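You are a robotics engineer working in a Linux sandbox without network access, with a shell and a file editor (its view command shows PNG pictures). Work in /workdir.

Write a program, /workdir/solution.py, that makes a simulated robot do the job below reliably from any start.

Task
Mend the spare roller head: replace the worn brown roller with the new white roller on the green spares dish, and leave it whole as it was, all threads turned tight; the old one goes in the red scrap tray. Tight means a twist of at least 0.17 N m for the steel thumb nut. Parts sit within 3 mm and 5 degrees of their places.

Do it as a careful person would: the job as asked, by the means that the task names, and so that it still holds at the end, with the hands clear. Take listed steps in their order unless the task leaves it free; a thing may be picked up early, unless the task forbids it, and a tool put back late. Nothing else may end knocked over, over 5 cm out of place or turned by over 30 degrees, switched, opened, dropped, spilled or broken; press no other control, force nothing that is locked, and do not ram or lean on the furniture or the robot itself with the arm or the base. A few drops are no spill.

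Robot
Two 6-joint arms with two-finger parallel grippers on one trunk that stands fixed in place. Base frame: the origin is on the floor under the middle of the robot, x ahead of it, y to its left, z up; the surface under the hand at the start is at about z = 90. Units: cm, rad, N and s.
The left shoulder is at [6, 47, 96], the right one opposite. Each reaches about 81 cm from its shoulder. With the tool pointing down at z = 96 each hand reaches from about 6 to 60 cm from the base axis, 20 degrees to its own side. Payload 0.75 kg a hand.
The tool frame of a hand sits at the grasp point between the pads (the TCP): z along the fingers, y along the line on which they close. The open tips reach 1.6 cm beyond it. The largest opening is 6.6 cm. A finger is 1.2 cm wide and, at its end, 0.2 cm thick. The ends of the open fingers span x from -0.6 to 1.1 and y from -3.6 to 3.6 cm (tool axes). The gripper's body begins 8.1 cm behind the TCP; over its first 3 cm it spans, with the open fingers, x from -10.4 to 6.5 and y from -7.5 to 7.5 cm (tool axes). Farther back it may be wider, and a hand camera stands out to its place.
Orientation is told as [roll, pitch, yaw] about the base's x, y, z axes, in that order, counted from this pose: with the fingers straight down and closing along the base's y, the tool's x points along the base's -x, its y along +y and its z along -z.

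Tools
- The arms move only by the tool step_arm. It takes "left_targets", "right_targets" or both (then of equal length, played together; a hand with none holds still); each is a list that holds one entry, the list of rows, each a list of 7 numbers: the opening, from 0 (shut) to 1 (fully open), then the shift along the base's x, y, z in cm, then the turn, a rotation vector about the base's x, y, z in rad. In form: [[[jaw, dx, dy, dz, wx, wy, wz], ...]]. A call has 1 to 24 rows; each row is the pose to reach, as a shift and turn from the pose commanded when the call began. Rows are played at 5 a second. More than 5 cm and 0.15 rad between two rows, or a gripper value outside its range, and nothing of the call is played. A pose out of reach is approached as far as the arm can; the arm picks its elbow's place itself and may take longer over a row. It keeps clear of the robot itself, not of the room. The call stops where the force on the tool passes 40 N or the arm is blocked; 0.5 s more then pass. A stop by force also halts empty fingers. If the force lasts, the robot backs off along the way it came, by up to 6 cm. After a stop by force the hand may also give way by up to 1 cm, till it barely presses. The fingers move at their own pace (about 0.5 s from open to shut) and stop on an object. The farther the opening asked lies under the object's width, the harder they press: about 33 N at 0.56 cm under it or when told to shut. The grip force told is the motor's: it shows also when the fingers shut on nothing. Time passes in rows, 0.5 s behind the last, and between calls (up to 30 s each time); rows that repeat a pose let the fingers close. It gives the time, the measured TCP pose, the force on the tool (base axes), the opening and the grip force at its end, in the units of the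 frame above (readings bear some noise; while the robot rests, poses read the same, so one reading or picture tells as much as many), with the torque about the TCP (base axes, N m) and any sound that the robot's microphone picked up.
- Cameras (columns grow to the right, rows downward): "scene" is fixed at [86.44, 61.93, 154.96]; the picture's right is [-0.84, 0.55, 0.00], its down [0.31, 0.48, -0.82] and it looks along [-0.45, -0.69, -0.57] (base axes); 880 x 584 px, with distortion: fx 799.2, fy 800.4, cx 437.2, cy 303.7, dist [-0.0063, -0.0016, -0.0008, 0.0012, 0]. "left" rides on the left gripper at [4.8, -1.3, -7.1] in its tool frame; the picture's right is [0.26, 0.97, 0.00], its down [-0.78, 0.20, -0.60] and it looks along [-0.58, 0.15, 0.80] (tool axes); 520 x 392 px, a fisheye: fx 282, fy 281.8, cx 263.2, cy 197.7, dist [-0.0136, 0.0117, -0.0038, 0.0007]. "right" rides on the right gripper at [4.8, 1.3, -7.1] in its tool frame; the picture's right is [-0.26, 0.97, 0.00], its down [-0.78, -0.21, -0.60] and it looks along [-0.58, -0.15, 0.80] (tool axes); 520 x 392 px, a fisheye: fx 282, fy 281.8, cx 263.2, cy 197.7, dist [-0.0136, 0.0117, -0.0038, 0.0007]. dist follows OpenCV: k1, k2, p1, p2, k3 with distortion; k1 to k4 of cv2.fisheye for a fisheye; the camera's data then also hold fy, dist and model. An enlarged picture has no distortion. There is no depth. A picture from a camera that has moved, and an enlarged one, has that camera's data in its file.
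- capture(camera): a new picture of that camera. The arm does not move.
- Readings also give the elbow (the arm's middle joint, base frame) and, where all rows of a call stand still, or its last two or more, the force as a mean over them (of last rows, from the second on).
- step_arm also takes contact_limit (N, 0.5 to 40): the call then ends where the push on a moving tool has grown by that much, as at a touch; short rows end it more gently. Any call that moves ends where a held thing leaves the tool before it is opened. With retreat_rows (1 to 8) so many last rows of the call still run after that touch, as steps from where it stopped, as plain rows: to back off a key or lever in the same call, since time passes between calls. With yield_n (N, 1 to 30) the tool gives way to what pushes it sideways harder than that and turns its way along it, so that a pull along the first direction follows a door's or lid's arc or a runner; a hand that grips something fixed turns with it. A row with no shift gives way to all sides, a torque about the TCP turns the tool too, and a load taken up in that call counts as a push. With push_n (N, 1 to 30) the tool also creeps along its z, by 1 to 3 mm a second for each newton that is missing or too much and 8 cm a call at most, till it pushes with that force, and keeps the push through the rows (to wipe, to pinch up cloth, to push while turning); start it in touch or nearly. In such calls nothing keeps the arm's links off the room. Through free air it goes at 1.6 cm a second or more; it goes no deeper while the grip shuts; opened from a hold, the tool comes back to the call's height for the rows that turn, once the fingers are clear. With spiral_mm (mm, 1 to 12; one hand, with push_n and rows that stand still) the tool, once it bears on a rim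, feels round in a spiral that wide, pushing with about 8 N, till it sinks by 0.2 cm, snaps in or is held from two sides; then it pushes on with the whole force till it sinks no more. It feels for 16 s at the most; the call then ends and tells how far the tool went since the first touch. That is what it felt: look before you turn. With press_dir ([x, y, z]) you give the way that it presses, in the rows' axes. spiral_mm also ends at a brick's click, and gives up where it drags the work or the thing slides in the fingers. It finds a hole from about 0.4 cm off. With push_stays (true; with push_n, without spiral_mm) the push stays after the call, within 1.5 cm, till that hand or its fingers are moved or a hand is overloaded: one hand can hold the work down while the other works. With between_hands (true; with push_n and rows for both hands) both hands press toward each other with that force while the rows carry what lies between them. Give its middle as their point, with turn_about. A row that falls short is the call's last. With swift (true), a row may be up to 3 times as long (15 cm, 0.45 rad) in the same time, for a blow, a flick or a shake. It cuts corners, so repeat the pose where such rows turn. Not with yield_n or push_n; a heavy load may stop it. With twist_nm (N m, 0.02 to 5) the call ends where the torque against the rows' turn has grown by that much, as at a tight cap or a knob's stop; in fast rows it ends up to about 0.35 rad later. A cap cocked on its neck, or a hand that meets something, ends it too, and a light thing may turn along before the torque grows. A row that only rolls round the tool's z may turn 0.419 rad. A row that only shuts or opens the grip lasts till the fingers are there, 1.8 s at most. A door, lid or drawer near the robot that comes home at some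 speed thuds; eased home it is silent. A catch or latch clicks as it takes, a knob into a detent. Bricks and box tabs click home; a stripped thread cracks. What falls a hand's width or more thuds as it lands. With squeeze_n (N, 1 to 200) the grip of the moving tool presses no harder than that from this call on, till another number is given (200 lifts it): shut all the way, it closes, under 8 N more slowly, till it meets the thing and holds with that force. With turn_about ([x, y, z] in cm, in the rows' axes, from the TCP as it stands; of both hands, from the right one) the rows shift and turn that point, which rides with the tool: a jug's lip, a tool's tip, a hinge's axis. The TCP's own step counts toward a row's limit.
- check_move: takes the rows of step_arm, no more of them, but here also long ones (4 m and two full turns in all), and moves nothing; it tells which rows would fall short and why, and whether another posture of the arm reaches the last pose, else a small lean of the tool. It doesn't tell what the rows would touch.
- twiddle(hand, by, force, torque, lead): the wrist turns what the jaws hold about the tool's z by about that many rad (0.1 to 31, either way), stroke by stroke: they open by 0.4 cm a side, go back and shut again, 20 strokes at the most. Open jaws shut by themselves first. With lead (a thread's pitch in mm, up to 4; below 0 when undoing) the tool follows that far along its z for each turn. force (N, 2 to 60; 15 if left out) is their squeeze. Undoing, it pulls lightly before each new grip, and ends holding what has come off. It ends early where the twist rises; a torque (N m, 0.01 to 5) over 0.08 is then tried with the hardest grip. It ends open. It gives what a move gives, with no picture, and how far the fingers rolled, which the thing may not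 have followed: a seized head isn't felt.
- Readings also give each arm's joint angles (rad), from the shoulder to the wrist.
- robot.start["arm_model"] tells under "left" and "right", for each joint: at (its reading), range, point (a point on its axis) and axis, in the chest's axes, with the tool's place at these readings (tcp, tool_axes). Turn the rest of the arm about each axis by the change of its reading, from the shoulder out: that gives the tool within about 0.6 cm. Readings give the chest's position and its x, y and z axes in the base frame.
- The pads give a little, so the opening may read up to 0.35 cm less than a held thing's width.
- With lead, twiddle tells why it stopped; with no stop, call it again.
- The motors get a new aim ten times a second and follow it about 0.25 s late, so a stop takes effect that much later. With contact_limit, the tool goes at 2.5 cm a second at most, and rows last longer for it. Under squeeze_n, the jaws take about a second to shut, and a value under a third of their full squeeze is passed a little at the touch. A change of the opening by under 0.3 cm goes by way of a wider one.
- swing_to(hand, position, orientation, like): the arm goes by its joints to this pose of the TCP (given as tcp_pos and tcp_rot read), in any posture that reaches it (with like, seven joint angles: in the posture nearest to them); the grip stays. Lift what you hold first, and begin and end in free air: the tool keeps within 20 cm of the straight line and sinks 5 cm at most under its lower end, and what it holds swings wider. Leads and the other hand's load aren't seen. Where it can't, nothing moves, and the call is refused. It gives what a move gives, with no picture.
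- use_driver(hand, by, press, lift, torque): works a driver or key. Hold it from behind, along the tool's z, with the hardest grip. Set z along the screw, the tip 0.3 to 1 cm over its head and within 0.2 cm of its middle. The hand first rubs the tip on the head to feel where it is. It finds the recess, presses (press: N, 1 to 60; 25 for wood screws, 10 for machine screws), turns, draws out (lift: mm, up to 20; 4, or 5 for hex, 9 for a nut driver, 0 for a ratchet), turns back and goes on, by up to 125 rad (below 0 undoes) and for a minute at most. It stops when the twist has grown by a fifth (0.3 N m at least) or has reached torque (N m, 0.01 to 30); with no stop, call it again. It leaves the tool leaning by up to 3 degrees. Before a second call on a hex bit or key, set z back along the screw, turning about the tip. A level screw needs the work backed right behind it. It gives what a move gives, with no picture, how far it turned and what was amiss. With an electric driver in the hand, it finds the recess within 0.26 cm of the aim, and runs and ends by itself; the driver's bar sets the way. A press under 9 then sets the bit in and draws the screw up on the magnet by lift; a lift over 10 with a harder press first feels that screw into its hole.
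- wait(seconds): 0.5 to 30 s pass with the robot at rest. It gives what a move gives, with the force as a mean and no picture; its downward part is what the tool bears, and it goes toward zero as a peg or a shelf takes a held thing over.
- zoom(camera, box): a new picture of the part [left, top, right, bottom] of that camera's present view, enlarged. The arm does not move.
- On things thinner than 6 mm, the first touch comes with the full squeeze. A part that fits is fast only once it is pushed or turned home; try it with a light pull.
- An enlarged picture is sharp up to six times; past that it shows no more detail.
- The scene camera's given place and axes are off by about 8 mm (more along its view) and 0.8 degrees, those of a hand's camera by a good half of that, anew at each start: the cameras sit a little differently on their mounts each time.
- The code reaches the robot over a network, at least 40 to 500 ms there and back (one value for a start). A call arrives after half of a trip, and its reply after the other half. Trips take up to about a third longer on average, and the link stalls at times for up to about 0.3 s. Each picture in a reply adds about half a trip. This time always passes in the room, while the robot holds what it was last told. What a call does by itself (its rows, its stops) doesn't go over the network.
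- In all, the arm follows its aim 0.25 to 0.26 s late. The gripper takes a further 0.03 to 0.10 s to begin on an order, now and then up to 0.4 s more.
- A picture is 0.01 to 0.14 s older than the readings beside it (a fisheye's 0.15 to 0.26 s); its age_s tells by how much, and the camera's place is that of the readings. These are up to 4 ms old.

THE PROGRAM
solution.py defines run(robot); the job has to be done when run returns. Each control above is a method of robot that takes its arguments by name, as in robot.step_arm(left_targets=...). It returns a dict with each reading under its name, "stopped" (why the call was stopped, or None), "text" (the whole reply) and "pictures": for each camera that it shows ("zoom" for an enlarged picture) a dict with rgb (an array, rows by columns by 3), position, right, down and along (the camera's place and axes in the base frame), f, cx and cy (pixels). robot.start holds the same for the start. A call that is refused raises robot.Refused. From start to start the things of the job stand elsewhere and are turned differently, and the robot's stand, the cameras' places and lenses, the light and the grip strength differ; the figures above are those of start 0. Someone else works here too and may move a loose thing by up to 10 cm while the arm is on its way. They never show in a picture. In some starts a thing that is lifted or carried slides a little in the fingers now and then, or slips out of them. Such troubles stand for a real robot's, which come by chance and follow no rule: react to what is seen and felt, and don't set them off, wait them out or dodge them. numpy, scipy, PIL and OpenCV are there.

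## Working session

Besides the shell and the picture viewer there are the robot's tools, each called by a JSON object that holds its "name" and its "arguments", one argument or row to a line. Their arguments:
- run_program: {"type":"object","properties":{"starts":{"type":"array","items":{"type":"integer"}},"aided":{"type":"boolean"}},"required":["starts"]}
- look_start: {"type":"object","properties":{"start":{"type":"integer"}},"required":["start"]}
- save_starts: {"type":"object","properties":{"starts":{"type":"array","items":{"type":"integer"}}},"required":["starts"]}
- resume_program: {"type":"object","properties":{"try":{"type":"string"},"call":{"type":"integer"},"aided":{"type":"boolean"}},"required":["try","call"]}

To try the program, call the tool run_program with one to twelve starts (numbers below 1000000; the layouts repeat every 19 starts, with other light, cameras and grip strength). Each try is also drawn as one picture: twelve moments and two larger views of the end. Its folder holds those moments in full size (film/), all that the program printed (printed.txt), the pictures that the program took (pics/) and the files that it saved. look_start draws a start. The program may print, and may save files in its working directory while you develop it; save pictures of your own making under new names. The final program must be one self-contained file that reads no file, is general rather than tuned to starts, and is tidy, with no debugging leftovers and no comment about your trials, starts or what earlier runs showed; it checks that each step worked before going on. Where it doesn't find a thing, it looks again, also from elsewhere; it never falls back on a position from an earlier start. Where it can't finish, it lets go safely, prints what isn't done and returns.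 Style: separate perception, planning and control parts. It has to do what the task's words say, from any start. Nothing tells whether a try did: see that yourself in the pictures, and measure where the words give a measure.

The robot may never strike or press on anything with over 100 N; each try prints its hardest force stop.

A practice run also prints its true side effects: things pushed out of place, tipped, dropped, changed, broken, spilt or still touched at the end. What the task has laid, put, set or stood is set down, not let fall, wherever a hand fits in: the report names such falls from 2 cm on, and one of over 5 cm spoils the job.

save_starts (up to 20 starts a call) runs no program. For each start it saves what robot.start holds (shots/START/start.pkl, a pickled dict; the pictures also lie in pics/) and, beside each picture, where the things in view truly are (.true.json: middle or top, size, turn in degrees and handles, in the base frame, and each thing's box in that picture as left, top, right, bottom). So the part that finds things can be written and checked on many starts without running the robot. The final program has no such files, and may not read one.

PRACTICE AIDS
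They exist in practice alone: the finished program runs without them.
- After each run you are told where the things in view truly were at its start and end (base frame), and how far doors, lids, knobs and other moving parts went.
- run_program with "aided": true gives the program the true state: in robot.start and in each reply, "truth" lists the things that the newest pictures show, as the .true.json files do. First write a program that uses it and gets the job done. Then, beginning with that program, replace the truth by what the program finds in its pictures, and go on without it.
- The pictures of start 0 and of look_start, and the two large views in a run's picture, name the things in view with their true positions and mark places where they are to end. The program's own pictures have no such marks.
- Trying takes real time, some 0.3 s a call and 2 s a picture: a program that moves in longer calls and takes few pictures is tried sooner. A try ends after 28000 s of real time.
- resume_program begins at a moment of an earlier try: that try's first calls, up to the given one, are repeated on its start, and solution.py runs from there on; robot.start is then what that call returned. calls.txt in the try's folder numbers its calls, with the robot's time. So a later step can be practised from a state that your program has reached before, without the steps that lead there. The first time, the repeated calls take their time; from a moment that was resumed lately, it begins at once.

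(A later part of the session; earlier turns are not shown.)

```bash
cd /workdir; ls -la dev; wc -l dev/*.py
```

```text
total 204
drwxr-xr-x 3 agent agent  4096 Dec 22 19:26 .
drwxr-xr-x 9 agent agent  4096 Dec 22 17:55 ..
drwxr-xr-x 2 agent agent  4096 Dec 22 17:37 __pycache__
-rw-r--r-- 1 agent agent  2731 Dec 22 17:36 base.py
-rwxr-xr-x 1 agent agent   201 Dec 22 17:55 build.sh
-rw-r--r-- 1 agent agent  3127 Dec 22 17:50 bundle.py
-rw-r--r-- 1 agent agent  1478 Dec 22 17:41 dbg.py
-rw-r--r-- 1 agent agent   876 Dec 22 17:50 fing.pkl
-rw-r--r-- 1 agent agent  1558 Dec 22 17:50 fing.py
-rw-r--r-- 1 agent agent   854 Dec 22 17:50 fing2.py
-rw-r--r-- 1 agent agent  1306 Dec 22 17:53 fr1.py
-rw-r--r-- 1 agent agent   810 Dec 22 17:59 fr2.py
-rw-r--r-- 1 agent agent  1581 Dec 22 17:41 geo.py
-rw-r--r-- 1 agent agent  2082 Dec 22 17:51 head1.py
-rw-r--r-- 1 agent agent 11366 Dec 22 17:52 head2.pkl
-rw-r--r-- 1 agent agent  1200 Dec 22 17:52 head2.py
-rw-r--r-- 1 agent agent  2184 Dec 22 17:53 kin1.py
-rw-r--r-- 1 agent agent  6818 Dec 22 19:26 m10_geometry.py
-rw-r--r-- 1 agent agent  2718 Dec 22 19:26 m20_parts.py
-rw-r--r-- 1 agent agent  9106 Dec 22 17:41 m30_fit.py
-rw-r--r-- 1 agent agent  2215 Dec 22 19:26 m35_find.py
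-rw-r--r-- 1 agent agent 15141 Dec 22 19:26 m40_arm.py
-rw-r--r-- 1 agent agent  3429 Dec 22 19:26 m50_plan.py
-rw-r--r-- 1 agent agent 13169 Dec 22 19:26 m60_job.py
-rw-r--r-- 1 agent agent   621 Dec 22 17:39 mont.py
-rw-r--r-- 1 agent agent 10571 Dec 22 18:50 old_arm.txt
-rw-r--r-- 1 agent agent  6223 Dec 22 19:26 old_common.txt
-rw-r--r-- 1 agent agent   841 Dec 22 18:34 t1.py
-rw-r--r-- 1 agent agent  1409 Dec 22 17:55 x1.py
-rw-r--r-- 1 agent agent   831 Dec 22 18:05 x2.py
-rw-r--r-- 1 agent agent  1777 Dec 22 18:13 x3.py
-rw-r--r-- 1 agent agent  1072 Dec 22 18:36 x4.py
-rw-r--r-- 1 agent agent  2414 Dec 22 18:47 x5.py
-rw-r--r-- 1 agent agent  1558 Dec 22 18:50 x6.py
-rw-r--r-- 1 agent agent  1056 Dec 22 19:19 x7.py
-rw-r--r-- 1 agent agent  1720 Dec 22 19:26 x8.py
-rw-r--r-- 1 agent agent  1978 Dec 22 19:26 x_common.py
   50 dev/base.py
   53 dev/bundle.py
   27 dev/dbg.py
   26 dev/fing.py
   14 dev/fing2.py
   23 dev/fr1.py
   12 dev/fr2.py
   27 dev/geo.py
   32 dev/head1.py
   16 dev/head2.py
   35 dev/kin1.py
  187 dev/m10_geometry.py
   58 dev/m20_parts.py
  167 dev/m30_fit.py
   39 dev/m35_find.py
  306 dev/m40_arm.py
   77 dev/m50_plan.py
  289 dev/m60_job.py
   13 dev/mont.py
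   18 dev/t1.py
   23 dev/x1.py
   16 dev/x2.py
   27 dev/x3.py
   21 dev/x4.py
   43 dev/x5.py
   33 dev/x6.py
   18 dev/x7.py
   28 dev/x8.py
   38 dev/x_common.py
 1716 total
```

```bash
cd /workdir/dev; cat m10_geometry.py m20_parts.py
```

```text
import cv2
import numpy as np
from scipy.optimize import least_squares
from scipy.spatial import ConvexHull
from scipy.spatial.transform import Rotation

# ======================================================================================
# Geometry. Lengths are in cm, angles in rad; a pose is a 4 x 4 matrix.
# ======================================================================================

UP = np.array([0.0, 0.0, 1.0])
TOOL_DOWN = np.diag([-1.0, 1.0, -1.0])


def turn(vector):
    return Rotation.from_rotvec(vector).as_matrix()


def turn_vector(matrix):
    return Rotation.from_matrix(matrix).as_rotvec()


def pose(position=(0, 0, 0), rotation=None):
    result = np.eye(4)
    result[:3, 3] = position
    if rotation is not None:
        result[:3, :3] = rotation
    return result


def upright(x, y, z, yaw=0.0):
    return pose((x, y, z), turn(UP * yaw))


def inverse(p):
    return pose(-p[:3, :3].T @ p[:3, 3], p[:3, :3].T)


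def apply(p, points):
    return np.asarray(points, float) @ p[:3, :3].T + p[:3, 3]


def nudge(vector):
    """The pose for a shift and a rotation vector, given as six numbers."""
    return pose(vector[:3], turn(vector[3:]))


def as_vector(p):
    return np.r_[p[:3, 3], turn_vector(p[:3, :3])]


def adjoint(p):
    """The matrix that carries a small shift and turn from a pose's own frame to its parent's."""
    rotation = p[:3, :3]
    return np.block([[rotation, np.cross(p[:3, 3], rotation.T).T], [np.zeros((3, 3)), rotation]])


def unit(v):
    return v / np.maximum(np.linalg.norm(v, axis=-1, keepdims=True), 1e-12)


def wrap(angle, period=2 * np.pi):
    return (angle + period / 2) % period - period / 2


def yaw_of(p):
    return np.arctan2(p[1, 0], p[0, 0])


def tilt_of(p):
    return np.arccos(np.clip(p[2, 2], -1, 1))


# ======================================================================================
# Shapes: solids that yield their edges and tell which sight lines they block
# ======================================================================================


def line_samples(a, b, spacing):
    a, b = np.asarray(a, float), np.asarray(b, float)
    count = max(2, int(np.linalg.norm(b - a) / spacing))
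    share = (np.arange(count)[:, None] + 0.5) / count
    return a + share * (b - a), np.tile(unit(b - a), (count, 1))


def circle_samples(centre, radius, spacing):
    count = max(12, int(2 * np.pi * radius / spacing))
    angle = np.arange(count) * 2 * np.pi / count
    cos, sin, zero = np.cos(angle), np.sin(angle), np.zeros(count)
    return np.c_[cos, sin, zero] * radius + centre, np.c_[-sin, cos, zero]


class Cylinder:
    """An upright cylinder; `edges` names those that show: top, foot, sides."""

    def __init__(self, x, y, radius, foot, top, edges="top foot sides", opaque=True):
        self.centre, self.radius, self.foot, self.top = np.array([x, y], float), radius, foot, top
        self.edges, self.opaque = edges, opaque

    def samples(self, eye, spacing):
        found = [circle_samples((*self.centre, z), self.radius, spacing)
                 for name, z in (("top", self.top), ("foot", self.foot)) if name in self.edges]
        to_eye = eye[:2] - self.centre
        distance = np.linalg.norm(to_eye)
        if "sides" in self.edges and distance > 1.3 * self.radius:
            for sign in (-1, 1):
                angle = np.arctan2(to_eye[1], to_eye[0]) + sign * np.arccos(self.radius / distance)
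                rim = self.centre + self.radius * np.array([np.cos(angle), np.sin(angle)])
                found.append(line_samples((*rim, self.foot), (*rim, self.top), spacing))
        return found

    def blocks(self, points, eye, margin):
        ray = eye - points
        start = points[:, :2] - self.centre
        a = (ray[:, :2] ** 2).sum(1) + 1e-12
        b = (start * ray[:, :2]).sum(1)
        root = b * b - a * ((start ** 2).sum(1) - max(self.radius + margin, 0) ** 2)
        half = np.sqrt(np.maximum(root, 0))
        rise = np.where(np.abs(ray[:, 2]) < 1e-9, 1e-9, ray[:, 2])
        low, high = (self.foot - margin - points[:, 2]) / rise, (self.top + margin - points[:, 2]) / rise
        enter = np.maximum(np.maximum((-b - half) / a, np.minimum(low, high)), 0)
        leave = np.minimum(np.minimum((-b + half) / a, np.maximum(low, high)), 1)
        return (root > 0) & (enter < leave)


class Hull:
    """The convex hull of some corners; `lines` are the edges that show."""

    def __init__(self, corners, lines=(), opaque=True):
        self.planes = np.unique(ConvexHull(corners).equations.round(9), axis=0)
        self.lines, self.opaque = lines, opaque

    def samples(self, eye, spacing):
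        return [line_samples(a, b, spacing) for a, b in self.lines]

    def blocks(self, points, eye, margin):
        outside = points @ self.planes[:, :3].T + self.planes[:, 3] - margin
        rate = (eye - points) @ self.planes[:, :3].T
        rate = np.where(np.abs(rate) < 1e-9, 1e-9, rate)
        crossing = -outside / rate
        enter = np.where(rate < 0, crossing, 0).max(1).clip(min=0)
        leave = np.where(rate > 0, crossing, 1).min(1).clip(max=1)
        return enter < leave


def prism(outline, foot, top, edges="top foot sides", opaque=True):
    low, high = [(*p, foot) for p in outline], [(*p, top) for p in outline]
    lines = []
    for name, ring in (("top", high), ("foot", low)):
        if name in edges:
            lines += zip(ring, ring[1:] + ring[:1])
    if "sides" in edges:
        lines += zip(low, high)
    return Hull(low + high, lines, opaque)


def slab(half_x, half_y, foot, top, **options):
    outline = [(half_x, half_y), (-half_x, half_y), (-half_x, -half_y), (half_x, -half_y)]
    return prism(outline, foot, top, **options)


def ring(x, y, radius, z):
    return Cylinder(x, y, radius, z, z, "top", opaque=False)


def hidden(points, eye, solids, margin):
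    blocked = np.zeros(len(points), bool)
    for solid in solids:
        if solid.opaque:
            blocked |= solid.blocks(points, eye, margin)
    return blocked


def visible_edges(solids, place, others, spacing):
    """Points and tangents, in the body's frame, of the edges that a camera at the origin sees.

    `others` lists (solids, pose in the camera's frame, margin) of what may stand in front.
    """
    eye = inverse(place)[:3, 3]
    found = [(p, t, np.full(len(p), 100 * i + j)) for i, solid in enumerate(solids)
             for j, (p, t) in enumerate(solid.samples(eye, spacing))]
    points, tangents, groups = (np.concatenate(column) for column in zip(*found))
    keep = ~hidden(points, eye, solids, -0.03)
    for other, other_place, margin in others:
        back = inverse(other_place)
        keep &= ~hidden(apply(back @ place, points), back[:3, 3], other, margin)
    return points[keep], tangents[keep], groups[keep]


# ======================================================================================
# The things of the job. Each has its origin in the middle of its underside, z up.
# The head's x points at its raceway, its y along the line of the two studs.
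# ======================================================================================

BENCH_Z = 90.0
STUD_Y, STUD_TOP = 5.2, 8.4
PIN_CIRCLE, PIN_TOP = 2.1, 6.3
PINS = [PIN_CIRCLE * np.array([np.cos(a), np.sin(a)]) for a in np.radians([180, 60, -60])]
ROLLER_SEAT, PLATE_SEAT, COVER_SEAT, NUT_SEAT = 3.6, 5.8, 6.5, 7.4
FINGER_TIP_Z, FULL_OPENING = 1.6, 6.6


def head_shape():
    solids = [slab(4.444, 6.702, 0.39, 2.906), Cylinder(0, 0, 2.893, 3.1, 3.56)]
    for y in (-STUD_Y, STUD_Y):
        solids += [Cylinder(0, y, 0.695, 2.95, COVER_SEAT), Cylinder(0, y, 0.28, COVER_SEAT, STUD_TOP, "top sides")]
    angles = np.linspace(-1.13, 1.13, 9)
    for a, b in zip(angles, angles[1:]):
        corners = ((3.318, a), (4.191, a), (4.191, b), (3.318, b))
        solids.append(prism([(r * np.cos(t), r * np.sin(t)) for r, t in corners], 2.95, 5.145, "top foot"))
    return solids + [Cylinder(x, y, 0.22, ROLLER_SEAT, PIN_TOP, "top sides") for x, y in PINS]


def roller_shape(x=0.0, y=0.0, z=0.0):
    return [Cylinder(x, y, 0.8, z, z + 2.2), ring(x, y, 0.3, z + 2.2)]


def plate_shape(x=0.0, y=0.0, z=0.0):
    holes = [ring(x + dx, y + dy, 0.352, z + 0.556) for dx, dy in PINS]
    return [Cylinder(x, y, 2.905, z, z + 0.556), Cylinder(x, y, 0.794, z + 0.556, z + 1.915), *holes]


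def cover_shape(x=0.0, y=0.0, z=0.0):
    return [slab(2.7, 6.6, z, z + 0.9, opaque=False)]


def nut_shape(x=0.0, y=0.0, z=0.0):
    return [Cylinder(x, y, 0.74, z, z + 0.52, "foot sides"), Cylinder(x, y, 1.227, z + 0.52, z + 1.6),
            ring(x, y, 0.32, z + 1.6)]


def finger_shape(opening):
    """Both fingers in the tool's frame, with the edges that stand out in the hand camera."""
    solids = []
    for side in (-1, 1):
        def at(x, y, z):
            return x, side * (opening / 2 + y), z
        far, near, outer = at(-0.104, -0.01, 1.6), at(0.884, -0.01, 1.6), at(0.884, 0.152, 1.6)
        far_end, outer_end = at(-1.897, 0.491, -3.4), at(1.464, 1.53, -1.4)
        corners = [far, near, outer, at(-0.104, 0.152, 1.6), at(-2.614, 0.691, -5.4), at(2.237, 0.691, -5.4),
                   at(2.237, 3.367, -5.4), at(-2.614, 3.367, -5.4)]
        solids.append(Hull(corners, [(far, far_end), (far, near), (near, outer), (outer, outer_end)]))
        profile = ((2.2, -3.0), (3.3, -4.3), (3.4, -5.2), (2.6, -6.3), (2.6, -8.0), (-2.6, -8.0), (-2.6, -5.4))
        solids.append(Hull([at(x, y, z) for x, z in profile for y in (0.7, 2.9)]))
    return solids
```

```bash
cd /workdir/dev; cat m30_fit.py m35_find.py
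```

```text
# ======================================================================================
# Perception: pictures, and fitting a shape's edges to them
# ======================================================================================


class Picture:
    """One picture with its lens; `place` is the camera's pose as the robot reads it."""

    def __init__(self, data):
        self.rgb = np.ascontiguousarray(data["rgb"])
        self.height, self.width = self.rgb.shape[:2]
        self.focal = np.array([data["f"], data.get("fy", data["f"])], float)
        self.centre = np.array([data["cx"], data["cy"]], float) - 0.5
        self.model, self.dist = data.get("model"), data.get("dist")
        axes = Rotation.from_matrix(np.c_[data["right"], data["down"], data["along"]]).as_matrix()
        self.place = pose(data["position"], axes)
        self.tones = cv2.GaussianBlur(np.sqrt(self.rgb.astype(np.float32) + 8), (0, 0), 0.7)

    def project(self, points):
        """Pixels of points that are given in the camera's frame."""
        xy, depth = points[..., :2], points[..., 2:]
        if self.model == "fisheye":
            radius = np.linalg.norm(xy, axis=-1, keepdims=True) + 1e-12
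            angle = np.arctan2(radius, depth)
            flat = xy / radius * angle * np.polyval([*self.dist[::-1], 1], np.minimum(angle, 1.4) ** 2)
        else:
            flat = xy / np.maximum(depth, 1e-3)
            if self.model == "radial":
                k1, k2, p1, p2, k3 = self.dist
                u, v = flat[..., 0].clip(-2, 2), flat[..., 1].clip(-2, 2)
                r2 = u * u + v * v
                gain = 1 + r2 * (k1 + r2 * (k2 + r2 * k3))
                flat = np.stack([u * gain + 2 * p1 * u * v + p2 * (r2 + 2 * u * u),
                                 v * gain + p1 * (r2 + 2 * v * v) + 2 * p2 * u * v], -1)
        return flat * self.focal + self.centre

    def rays(self, pixels):
        """Unit sight lines, in the camera's frame, through pixels."""
        flat = (np.asarray(pixels, float) - self.centre) / self.focal
        if self.model != "fisheye":
            return unit(np.concatenate([flat, np.ones_like(flat[..., :1])], -1))
        bent = np.linalg.norm(flat, axis=-1, keepdims=True)
        angle = bent
        for _ in range(4):
            angle = bent / np.polyval([*self.dist[::-1], 1], angle ** 2)
        return np.concatenate([unit(flat) * np.sin(angle), np.cos(angle)], -1)

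    def contains(self, pixels, border=3):
        inside = (pixels >= border).all(-1) & (pixels < np.array([self.width, self.height]) - border).all(-1)
        if self.model == "fisheye":
            inside &= np.linalg.norm((pixels - self.centre) / self.focal, axis=-1) < 1.0
        return inside

    def sample(self, image, pixels):
        grid = pixels.astype(np.float32)
        return cv2.remap(image, grid[..., 0], grid[..., 1], cv2.INTER_LINEAR, borderMode=cv2.BORDER_REPLICATE)

    def edge_lines(self, place, points, tangents):
        """Pixels and unit normals of a body's edge points."""
        pixels = self.project(apply(place, points))
        along = unit(self.project(apply(place, points + 0.01 * tangents)) - pixels)
        return pixels, along[:, ::-1] * (1, -1)

    def edge_profiles(self, pixels, normals, reach):
        """How much of an edge lies at each step along each normal, from 0 to 1, and exactly where."""
        steps = np.arange(-reach - 2, reach + 3)
        line = pixels[:, None] + steps[None, :, None] * normals[:, None]
        along = normals[:, None, ::-1] * (1, -1)
        strips = [self.sample(self.tones, line + k * along) for k in (-1.5, 0, 1.5)]
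        mean = sum(strips) / 3
        across = np.linalg.norm(mean[:, 2:] - mean[:, :-2], axis=-1) / 2
        lengthwise = np.linalg.norm(strips[2] - strips[0], axis=-1)[:, 1:-1] / 3
        before, here, after = across[:, :-2], across[:, 1:-1], across[:, 2:]
        clean = np.maximum(here - 1.5 * lengthwise[:, 1:-1], 0)
        strength = clean ** 2 / (clean ** 2 + 0.2 ** 2) * ((here >= before) & (here > after))
        shift = (before - after) / np.minimum(2 * (before - 2 * here + after), -1e-6)
        return strength, steps[2:-2] + shift.clip(-0.5, 0.5)


class Fit:
    """A body's pose in the camera's frame; `support` is the share of its edges that was found."""

    def __init__(self, place, support, count, covariance):
        self.place, self.support, self.count, self.covariance = place, support, count, covariance


def fit_edges(pictures, solids, place, prior, spread, others=(), reach=0.02, spacing=0.2):
    """Refine a body's pose in the camera's frame from pictures that share that frame.

    `spread` is how far the pose may lie from `prior`, as six standard deviations in the body's
    frame or as a covariance; `reach` is the angle of view within which edges are first sought.
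    """
    spread = np.asarray(spread, float)
    stiffness = np.diag(spread ** -2) if spread.ndim == 1 else np.linalg.inv(spread)
    finest = 0.8 / max(picture.focal[0] for picture in pictures)
    widths = list(np.geomspace(max(reach / 2, finest), finest, 5)) + [finest]
    for width in widths:
        points, tangents, groups = visible_edges(solids, place, others, spacing)
        targets = []
        for picture in pictures:
            pixels, normals = picture.edge_lines(place, points, tangents)
            seen = picture.contains(pixels)
            if seen.any():
                sigma = max(width * picture.focal[0], 0.8)
                profile = picture.edge_profiles(pixels[seen], normals[seen], int(2.5 * sigma + 2))
                share = 1 / np.sqrt(np.bincount(groups[seen])[groups[seen]])
                targets.append((picture, points[seen], pixels[seen], normals[seen], sigma, share, *profile))
        support = count = 0
        for _ in range(3):
            matrix, gradient = stiffness.copy(), -stiffness @ as_vector(inverse(prior) @ place)
            support = count = 0
            for picture, seen, pixels, normals, sigma, share, strength, offsets in targets:
                now = picture.project(apply(place, seen))
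                moved = [picture.project(apply(place @ nudge(1e-4 * axis), seen)) for axis in np.eye(6)]
                slope = np.stack([((m - now) * normals).sum(1) * 1e4 for m in moved], 1)
                misses = offsets - ((now - pixels) * normals).sum(1)[:, None]
                belief = strength * np.exp(-0.5 * (misses / sigma) ** 2)
                total = belief.sum(1)
                miss = (belief * misses).sum(1) / (total + 1e-9)
                weight = total / (total + 0.15) * share / sigma ** 2
                matrix += slope.T @ (slope * weight[:, None])
                gradient += slope.T @ (weight * miss)
                support += (strength * np.exp(-0.5 * (misses / (1.5 * sigma)) ** 2)).max(1).sum()
                count += len(seen)
            place = place @ nudge(np.linalg.solve(matrix, gradient))
    return Fit(place, support / max(count, 1), count, np.linalg.inv(matrix))


def edge_maps(picture, blur):
    """For each of eight directions, how near every pixel is to an edge with that normal."""
    dx, dy = (cv2.Sobel(picture.tones, cv2.CV_32F, *order) / 8 for order in ((1, 0), (0, 1)))
    xx, xy, yy = (cv2.blur((a * b).sum(-1), (3, 3)) for a, b in ((dx, dx), (dx, dy), (dy, dy)))
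    maps = []
    for angle in np.arange(8) * np.pi / 8:
        c, s = np.cos(angle), np.sin(angle)
        across, lengthwise = c * c * xx + 2 * c * s * xy + s * s * yy, s * s * xx - 2 * c * s * xy + c * c * yy
        clean = np.maximum(across - 4 * lengthwise, 0).astype(np.float32)
        maps.append(cv2.GaussianBlur(clean / (clean + 0.25 ** 2), (0, 0), blur))
    return maps


def search_edges(picture, solids, guesses, span, others=(), keep=6, spacing=0.35):
    """Slide each guessed pose over the picture, up to `span` pixels; return the likeliest poses."""
    maps = [np.pad(m, span) for m in edge_maps(picture, 1.5)]
    size = 2 * span + 1
    found = []
    for place in guesses:
        points, tangents, _ = visible_edges(solids, place, others, spacing)
        pixels, normals = picture.edge_lines(place, points, tangents)
        seen = picture.contains(pixels)
        if seen.sum() < 8:
            continue
        bins = np.round(np.arctan2(normals[seen, 1], normals[seen, 0]) * 8 / np.pi).astype(int) % 8
        score = np.zeros((size, size), np.float32)
        for (u, v), k in zip(np.round(pixels[seen]).astype(int), bins):
            score += maps[k][v:v + size, u:u + size]
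        middle = pixels[seen].mean(0)
        for _ in range(2):
            row, column = np.unravel_index(score.argmax(), score.shape)
            old, new = picture.rays([middle, middle + (column - span, row - span)])
            axis = np.cross(old, new)
            swing = turn(unit(axis) * np.arcsin(np.linalg.norm(axis)))
            found.append((score[row, column] / seen.sum(), pose(rotation=swing) @ place))
            cv2.circle(score, (int(column), int(row)), 6, 0, -1)
    return [place for _, place in sorted(found, key=lambda item: -item[0])[:keep]]


def fit_fingers(picture, guess):
    """The tool's pose in its camera's frame, from the outline of the open fingers."""
    shape = finger_shape(FULL_OPENING)
    guesses = [pose(UP * depth) @ guess for depth in np.arange(-2.4, 2.5, 0.4)]
    spread = (0.7, 0.7, 1.0, 0.007, 0.007, 0.007)
    return max((fit_edges([picture], shape, place, guess, spread, reach=0.03, spacing=0.08)
                for place in search_edges(picture, shape, guesses, 70, keep=5, spacing=0.15)),
               key=lambda fit: fit.support)


def fit_head(picture, solids, guess, pivot, others):
    """The head's pose near a guess; an error of the arm's reading turns the view about `pivot`."""
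    spread = (2, 2, 2, 0.1, 0.1, 0.1)
    fit = fit_edges([picture], solids, guess, guess, spread, others)
    if fit.support < 0.45:
        turns = np.stack(np.meshgrid(*[(-0.06, 0, 0.06)] * 3), -1).reshape(-1, 3)
        guesses = [guess @ pose(pivot, turn(vector)) @ pose(-pivot) for vector in turns]
        fit = max([fit] + [fit_edges([picture], solids, place, guess, spread, others, reach=0.04)
                           for place in search_edges(picture, solids, guesses, 24, others, keep=4)],
                  key=lambda fit: fit.support)
    return fit if fit.support > 0.33 else None


def fit_part(picture, part, guess, doubt, others):
    """The pose of a part that stands within about `doubt` of a guess."""
    shape, yaw = part.shape(), 0.2 if part.turn_period else 1e-3
    guesses = [guess @ upright(0, 0, 0, angle) for angle in ((-0.1, 0, 0.1) if part.turn_period else (0,))]
    span = int(picture.focal[0] * doubt / np.linalg.norm(guess[:3, 3]))
    places = [guess] + search_edges(picture, shape, guesses, span, others, keep=2, spacing=0.1)
    return max((fit_edges([picture], shape, place, guess, (doubt, doubt, 0.3, 0.005, 0.005, yaw), others,
                          spacing=0.08) for place in places), key=lambda fit: fit.support)


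def fit_load(picture, part, guess, others):
    """The pose of a part between the fingers."""
    spread = (0.3, 0.3, 0.2, 0.03, 0.03, 0.05 if part.turn_period else 1e-3)
    return fit_edges([picture], part.shape(), guess, guess, spread, others, reach=0.04, spacing=0.08)
```

```bash
cd /workdir/dev; cat m40_arm.py m50_plan.py
```

```text
# ======================================================================================
# Control: one arm, with its calibration and a servo that allows for joint friction
# ======================================================================================

SHOULDER, ELBOW = 1, 2
FINE_JOINTS = [1, 3, 4, 5]
MOST_ROWS, ROLL_STEP = 24, 0.41
FULL_SQUEEZE = 200


class Setback(Exception):
    """A step did not work as planned."""


def pose_error(target, actual):
    """Shift and turn, in the base's axes, that lead from one pose to another."""
    return np.r_[target[:3, 3] - actual[:3, 3], turn_vector(target[:3, :3] @ actual[:3, :3].T)]


def shifted(p, error):
    return pose(p[:3, 3] + error[:3], turn(error[3:]) @ p[:3, :3])


def raised(p, height):
    return pose(UP * height) @ p


class Kinematics:
    def __init__(self, model, chest):
        self.moving = [i for i, (low, high) in enumerate(model["range"]) if high > low]
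        self.home = np.array(model["at"])[self.moving]
        self.limits = np.array(model["range"])[self.moving]
        self.points = apply(chest, np.array(model["point"])[self.moving])
        self.axes = unit(np.array(model["axis"])[self.moving] @ chest[:3, :3].T)
        self.tool = chest @ pose(model["tcp"], Rotation.from_matrix(np.transpose(model["tool_axes"])).as_matrix())
        self.shoulder = self.points[SHOULDER]
        self.hand_length = np.linalg.norm(self.tool[:3, 3] - self.points[4])
        self.span = (np.linalg.norm(self.points[ELBOW] - self.shoulder)
                     + np.linalg.norm(self.points[4] - self.points[ELBOW]))

    def forward(self, joints):
        """The tool's pose and its Jacobian."""
        chain, points, axes = np.eye(4), [], []
        for point, axis, rotation in zip(self.points, self.axes, turn(self.axes * (joints - self.home)[:, None])):
            points.append(apply(chain, point))
            axes.append(chain[:3, :3] @ axis)
            chain = chain @ pose(point - rotation @ point, rotation)
        tool = chain @ self.tool
        return tool, np.c_[np.cross(axes, tool[:3, 3] - np.array(points)), axes].T

    def solve(self, target, joints, rounds=30):
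        """Joint angles near the given ones that bring the tool to a pose, or as close as they can."""
        scale = np.array([1, 1, 1, 20, 20, 20.0])
        for _ in range(rounds):
            tool, jacobian = self.forward(joints)
            error, jacobian = pose_error(target, tool) * scale, jacobian * scale[:, None]
            if np.abs(error).max() < 1e-3:
                break
            step = np.linalg.solve(jacobian.T @ jacobian + 0.1 * np.eye(6), jacobian.T @ error)
            joints = (joints + step / max(1, np.abs(step).max() / 0.3)).clip(*self.limits.T)
        return joints


class Calibration:
    """Where the tool truly is for a reading: joint offsets, a shift of the base and of the tool."""

    SPREAD = np.r_[0.01, 0.01, 0.01, 0.04, 0.04, 0.04, 1.0, 1.0, 0.4, 0.005, 0.005, 0.02,
                   0.05, 0.05, 0.08, 0.003, 0.003, 0.003]
    NOISE = np.diag(np.r_[[0.03] * 3, [0.002] * 3] ** 2)

    def __init__(self, kinematics):
        self.kinematics = kinematics
        self.state, self.covariance = np.zeros(18), np.diag(self.SPREAD ** 2)

    def correct(self, joints, reading, state=None):
        state = self.state if state is None else state
        bent = self.kinematics.forward(joints + state[:6])[0] @ inverse(self.kinematics.forward(joints)[0])
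        return nudge(state[6:12]) @ bent @ reading @ nudge(state[12:])

    def slope(self, joints, reading):
        back = inverse(self.correct(joints, reading))
        return np.array([as_vector(back @ self.correct(joints, reading, self.state + 1e-5 * axis)) * 1e5
                         for axis in np.eye(18)]).T

    def doubt(self, joints, reading):
        """The covariance of the corrected pose, in the tool's frame."""
        slope = self.slope(joints, reading)
        return slope @ self.covariance @ slope.T + self.NOISE

    def learn(self, joints, reading, seen, covariance):
        self.covariance = self.covariance + np.diag((0.03 * self.SPREAD) ** 2)
        slope = self.slope(joints, reading)
        gain = self.covariance @ slope.T @ np.linalg.inv(slope @ self.covariance @ slope.T + covariance + self.NOISE)
        self.state = self.state + gain @ as_vector(inverse(self.correct(joints, reading)) @ seen)
        self.covariance = (np.eye(18) - gain @ slope) @ self.covariance


class Link:
    """The robot, and its latest readings."""

    def __init__(self, robot):
        self.robot, self.readings = robot, robot.start

    def call(self, name, **arguments):
        reply = getattr(self.robot, name)(**arguments)
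        if "left_tcp_pos" in reply:
            self.readings = reply
        return reply


class Friction:
    """A joint moves once its command leads it by `sag` plus or minus `play`; both are learnt on the way."""

    NOISE = np.array([0.0015, 0.003, 0.004, 0.0015, 0.003, 0.004])
    DRIFT = np.array([0.002, 0.015, 0.015, 0.002, 0.004, 0.002])

    def __init__(self):
        self.sag, self.play = np.zeros(6), np.array([0.0045, 0.012, 0.009, 0.0015, 0.002, 0.002])
        self.covariance = np.array([np.diag([sag, 0.4 * play]) ** 2 for sag, play in zip(self.DRIFT + 0.003, self.play)])

    def lead(self, direction):
        return self.sag + direction * self.play

    def learn(self, lead, moved, direction):
        self.covariance[:, 0, 0] += self.DRIFT ** 2 * (np.abs(moved[1:5]).sum() + 0.002)
        for joint in np.flatnonzero((moved * direction > 0.004) & (np.abs(direction) > 0.9)):
            slope, covariance = np.array([1, direction[joint]]), self.covariance[joint]
            gain = covariance @ slope / (slope @ covariance @ slope + self.NOISE[joint] ** 2)
            step = gain * (lead - self.lead(direction))[joint]
            self.sag[joint] += step[0]
            self.play[joint] = max(self.play[joint] + step[1], 0.0005)
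            self.covariance[joint] = covariance - np.outer(gain, slope) @ covariance
        slack = self.play + 2 * self.NOISE
        self.sag = self.sag.clip(lead - slack, lead + slack)


class Arm:
    """`aim` is the commanded pose, `reading` the measured one and `tool` the calibrated one."""

    def __init__(self, link, side):
        start = link.robot.start
        self.link, self.side = link, side
        chest = pose(start["chest position"], np.transpose(start["chest axes"]))
        self.kinematics = Kinematics(start["arm_model"][side], chest)
        self.calibration, self.friction = Calibration(self.kinematics), Friction()
        self.aim, self.aim_known, self.jaw = self.reading, False, FULL_OPENING
        self.lens = Picture(start["pictures"][side])
        self.mount = inverse(self.lens.place) @ self.reading

    def value(self, name):
        return np.array(self.link.readings[f"{self.side}_{name}"], float)

    @property
    def joints(self):
        return self.value("joint angles")[self.kinematics.moving]

    @property
    def reading(self):
        return pose(self.value("tcp_pos"), Rotation.from_euler("xyz", self.value("tcp_rot")).as_matrix() @ TOOL_DOWN)

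    @property
    def opening(self):
        return float(self.value("gripper_width"))

    @property
    def tool(self):
        return self.calibration.correct(self.joints, self.reading)

    @property
    def camera(self):
        return self.tool @ inverse(self.mount)

    def reading_at(self, joints):
        return self.kinematics.forward(joints)[0] @ inverse(self.kinematics.forward(self.joints)[0]) @ self.reading

    def joints_at(self, reading, near=None):
        model = reading @ inverse(self.reading) @ self.kinematics.forward(self.joints)[0]
        return self.kinematics.solve(model, self.joints if near is None else near)

    def joints_for(self, target, near=None):
        """The joint angles, as they would read, at which the tool truly has a pose."""
        joints = self.joints if near is None else near
        for _ in range(3):
            reading = self.reading_at(joints)
            joints = self.joints_at(target @ inverse(self.calibration.correct(joints, reading)) @ reading, joints)
        return joints

    def capture(self):
        return Picture(self.link.call("capture", camera=self.side)["pictures"][self.side])

    def zoom(self, point, radius):
        """An enlarged picture of a ball around a point, which is given in the camera's frame."""
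        lens = self.lens
        half = np.clip(lens.focal[0] * radius / np.linalg.norm(point), 45, 150)
        middle = lens.project(np.asarray(point)).clip(half, np.array([lens.width, lens.height]) - half)
        box = [int(v) for v in (*(middle - half), *(middle + half))]
        return Picture(self.link.call("zoom", camera=self.side, box=box)["pictures"]["zoom"])

    def swing(self, target):
        """Go by the joints to a pose as read, which also makes the commanded pose known."""
        angles = Rotation.from_matrix(target[:3, :3] @ TOOL_DOWN).as_euler("xyz")
        self.link.call("swing_to", hand=self.side, position=target[:3, 3].tolist(), orientation=angles.tolist(),
                       like=self.value("joint angles").tolist())
        self.aim, self.aim_known = target, True

    def send(self, aims, jaws=None, **options):
        """Play commanded poses as rows; tell why the call was stopped, if it was."""
        jaws = [self.jaw] * len(aims) if jaws is None else jaws
        rows = [[min(jaw / FULL_OPENING, 1.0), *pose_error(aim, self.aim).tolist()] for jaw, aim in zip(jaws, aims)]
        lead = pose_error(self.aim, self.reading)
        stopped = self.link.call("step_arm", **{f"{self.side}_targets": [rows]}, **options)["stopped"]
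        self.aim, self.jaw = aims[-1], jaws[-1]
        if stopped:
            self.aim, self.aim_known = shifted(self.reading, lead), False
        return stopped

    def move(self, aims, jaws=None, **options):
        """Like `send`, for rows that nothing should stop."""
        stopped = self.send(aims, jaws, **options)
        if stopped:
            raise Setback(f"the {self.side} arm was {stopped}")

    def grip(self, squeeze=FULL_SQUEEZE):
        self.move([self.aim], [0.0], squeeze_n=squeeze)

    def release(self, opening):
        """Take the strain off the joints, then open."""
        rest = self.aim_for(np.zeros(6))
        self.send([rest] * 3, [self.jaw, self.jaw, opening])

    def travel(self, *targets, pace=3.5, free=True):
        """Go straight from pose to pose at `pace` cm a row; `free` tells that nothing is touched on the way."""
        aims, goal = [self.aim], self.joints
        for target in targets:
            before, goal = goal, self.joints_for(target, goal)
            course = pose_error(self.reading_at(goal), self.reading_at(before))
            direction = np.tanh(np.linalg.lstsq(self.kinematics.forward(goal)[1], course, rcond=None)[0] / 0.008)
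            start = aims[-1]
            step = pose_error(self.reading_at(goal + self.friction.lead(direction)), start)
            count = int(max(np.linalg.norm(step[:3]) / pace, np.linalg.norm(step[3:]) / 0.13)) + 1
            aims += [shifted(start, step * k / count) for k in [*range(1, count + 1), count]]
        for first in range(1, len(aims), MOST_ROWS):
            self.move(aims[first:first + MOST_ROWS])
        if free:
            self.friction.learn(self.joints_at(self.aim) - self.joints, self.joints - before, direction)

    def aim_for(self, change):
        """The command that turns the joints by small angles, and leaves the others in the middle of their play."""
        return self.reading_at(self.joints + change + self.friction.lead(np.tanh(change / 0.003)))

    def steer(self, change, free=True):
        before, start, end = self.joints, self.aim, self.aim_for(change)
        step = pose_error(end, start)
        count = int(max(np.linalg.norm(step[:3]) / 0.7, np.linalg.norm(step[3:]) / 0.1)) + 1
        # The robot ignores an aim that is very close to the last one; a slight roll makes it count.
        self.move([shifted(start, step * k / count) for k in range(1, count)] + [end @ upright(0, 0, 0, 0.015), end])
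        if free:
            self.friction.learn(self.joints_at(self.aim) - self.joints, self.joints - before, np.tanh(change / 0.003))

    def fine_change(self, shift, point=(0, 0, 0), yaw=0.0):
        """The turn of shoulder and wrist alone that shifts a point of the tool and yaws it."""
        tool, jacobian = self.kinematics.forward(self.joints)
        jacobian[:3] += np.cross(jacobian[3:].T, tool[:3, :3] @ point).T
        change = np.zeros(6)
        change[FINE_JOINTS] = np.linalg.solve(jacobian[np.ix_([0, 1, 2, 5], FINE_JOINTS)], [*shift, yaw])
        return change

    def correction(self, target, point):
        """The turn of the joints towards a pose. Small errors are left to shoulder and wrist: the rest stay stuck."""
        error = pose_error(target @ pose(point), self.tool @ pose(point))
        if np.linalg.norm(error[:2]) > 0.4 or np.linalg.norm(error[3:5]) > 0.025:
            return self.joints_for(target) - self.joints
        return self.fine_change(0.8 * error[:3] * (1, 1, abs(error[2]) > 0.07), point, error[5])

    def settle(self, target, point=(0, 0, 0), across=0.12, height=0.12, yaw=0.03, tries=5):
        """Bring a point of the tool to where a pose puts it; return what is left of the distance."""
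        for attempt in range(tries + 1):
            error = pose_error(target @ pose(point), self.tool @ pose(point))
            left = np.abs([np.linalg.norm(error[:2]), error[2], np.linalg.norm(error[3:5]), error[5]])
            if attempt == tries or (left < (across, height, 0.035, yaw)).all():
                return np.linalg.norm(error[:3])
            self.steer(self.correction(target, point))

    def press(self, point, depth):
        """Command a point of the tool down by `depth`; return how far it went."""
        before = apply(self.tool, point)[2]
        self.steer(self.fine_change(-UP * depth, point), free=False)
        return before - apply(self.tool, point)[2]

    def feel_around(self, point, goal, radius):
        """Press a point of the tool towards a goal below it while the wrist draws a spiral around that goal."""
        base = self.joints + self.friction.lead(np.eye(6)[SHOULDER])
        shift = goal - apply(self.tool, point)
        share = np.sqrt(np.arange(1, 17) / 16)
        turns = radius * share * np.exp(5j * np.pi * share)
        offsets = [0, 0, *turns, *(turns[-1] * (0.6j, -0.4, -0.2j, 0))]
        shifts = [shift * (1, 1, 0.5)] + [shift + (np.real(z), np.imag(z), 0) for z in offsets]
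        self.move([self.reading_at(base + self.fine_change(step, point)) for step in shifts])

    def rolled(self, start, angle, step=ROLL_STEP, point=(0, 0, 0)):
        """Aims that turn the tool about its z through one of its points, anticlockwise from above."""
        count = int(abs(angle) / step) + 1
        return [start @ pose(point) @ upright(0, 0, 0, -angle * k / count) @ inverse(pose(point))
                for k in range(1, count + 1)]


# ======================================================================================
# Planning: what stands where, and how a hand gets to it
# ======================================================================================

SAFE_Z = BENCH_Z + 13.2
LEAST_ELBOW = 0.4


class Part:
    """A loose part. Fingertips grip it `grip_z` above its underside; `turn_period` is 0 if it is round."""

    def __init__(self, name, shape, radius, height, width, grip_z, seat, entry=None, turn_period=0.0, seated=True):
        self.name, self.shape, self.radius, self.height = name, shape, radius, height
        self.width, self.grip_z, self.turn_period = width, grip_z, turn_period
        self.seat, self.entry, self.seated = pose(seat), entry, seated
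        self.place = None


class Scene:
    def __init__(self):
        self.head = self.tray = None
        self.head_touched = False
        self.nuts = [Part("thumb nut", nut_shape, 1.25, 1.6, 2.45, 0.4, (0, y, NUT_SEAT), STUD_TOP)
                     for y in (STUD_Y, -STUD_Y)]
        self.cover = Part("cover", cover_shape, 7.1, 0.9, 5.4, 0.15, (0, 0, COVER_SEAT), STUD_TOP, np.pi)
        self.plate = Part("rotor plate", plate_shape, 2.9, 1.9, 1.6, 0.8, (0, 0, PLATE_SEAT), PIN_TOP, 2 * np.pi / 3)
        self.rollers = [Part("roller", roller_shape, 0.8, 2.2, 1.6, 0.8, (*pin, ROLLER_SEAT), PIN_TOP) for pin in PINS]
        self.new = Part("new roller", roller_shape, 0.8, 2.2, 1.6, 0.8, (0, 0, 0), PIN_TOP, seated=False)
        self.parts = [*self.nuts, self.cover, self.plate, *self.rollers, self.new]
        self.old = None

    def place_of(self, part):
        return self.head @ part.seat if part.seated else part.place

    def head_solids(self, without=None):
        return head_shape() + [solid for part in self.parts if part.seated and part is not without
                               for solid in part.shape(*part.seat[:3, 3])]


def bearing(arm, point):
    """The direction from an arm's shoulder to a point."""
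    x, y = (point - arm.kinematics.shoulder)[:2]
    return np.arctan2(y, x)


def leaning(arm, target, lean):
    """A tool pose tipped about its origin, the fingers away from the shoulder."""
    angle = bearing(arm, target[:3, 3])
    return shifted(target, np.r_[0, 0, 0, lean * np.sin(angle), -lean * np.cos(angle), 0])


def hand_pose(arm, point, yaw=None, lean=0.0, tool_point=(0, 0, 0)):
    """The fingers down with `tool_point` at `point`; without a yaw, the wrist is not rolled."""
    yaw = bearing(arm, point) if yaw is None else yaw
    return leaning(arm, pose(point, turn(UP * yaw) @ TOOL_DOWN), lean) @ inverse(pose(tool_point))


def lean_needed(arm, target, elbow=LEAST_ELBOW):
    """How much further a pose has to be tipped for the elbow to stay bent."""
    kinematics = arm.kinematics
    shoulder = apply(nudge(arm.calibration.state[6:12]), kinematics.shoulder)
    for lean in np.arange(0, 1.2, 0.005):
        wrist = apply(leaning(arm, target, lean), (0, 0, -kinematics.hand_length))
        if np.linalg.norm(wrist - shoulder) < kinematics.span * np.cos(elbow / 2):
            break
    return lean


def within_reach(arm, target, elbow=LEAST_ELBOW):
    return leaning(arm, target, lean_needed(arm, target, elbow))


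def overhead(arm, target):
    """The pose above a pose at which the hand and its load clear all things."""
    return within_reach(arm, raised(target, max(SAFE_Z - target[2, 3], 0)))
```

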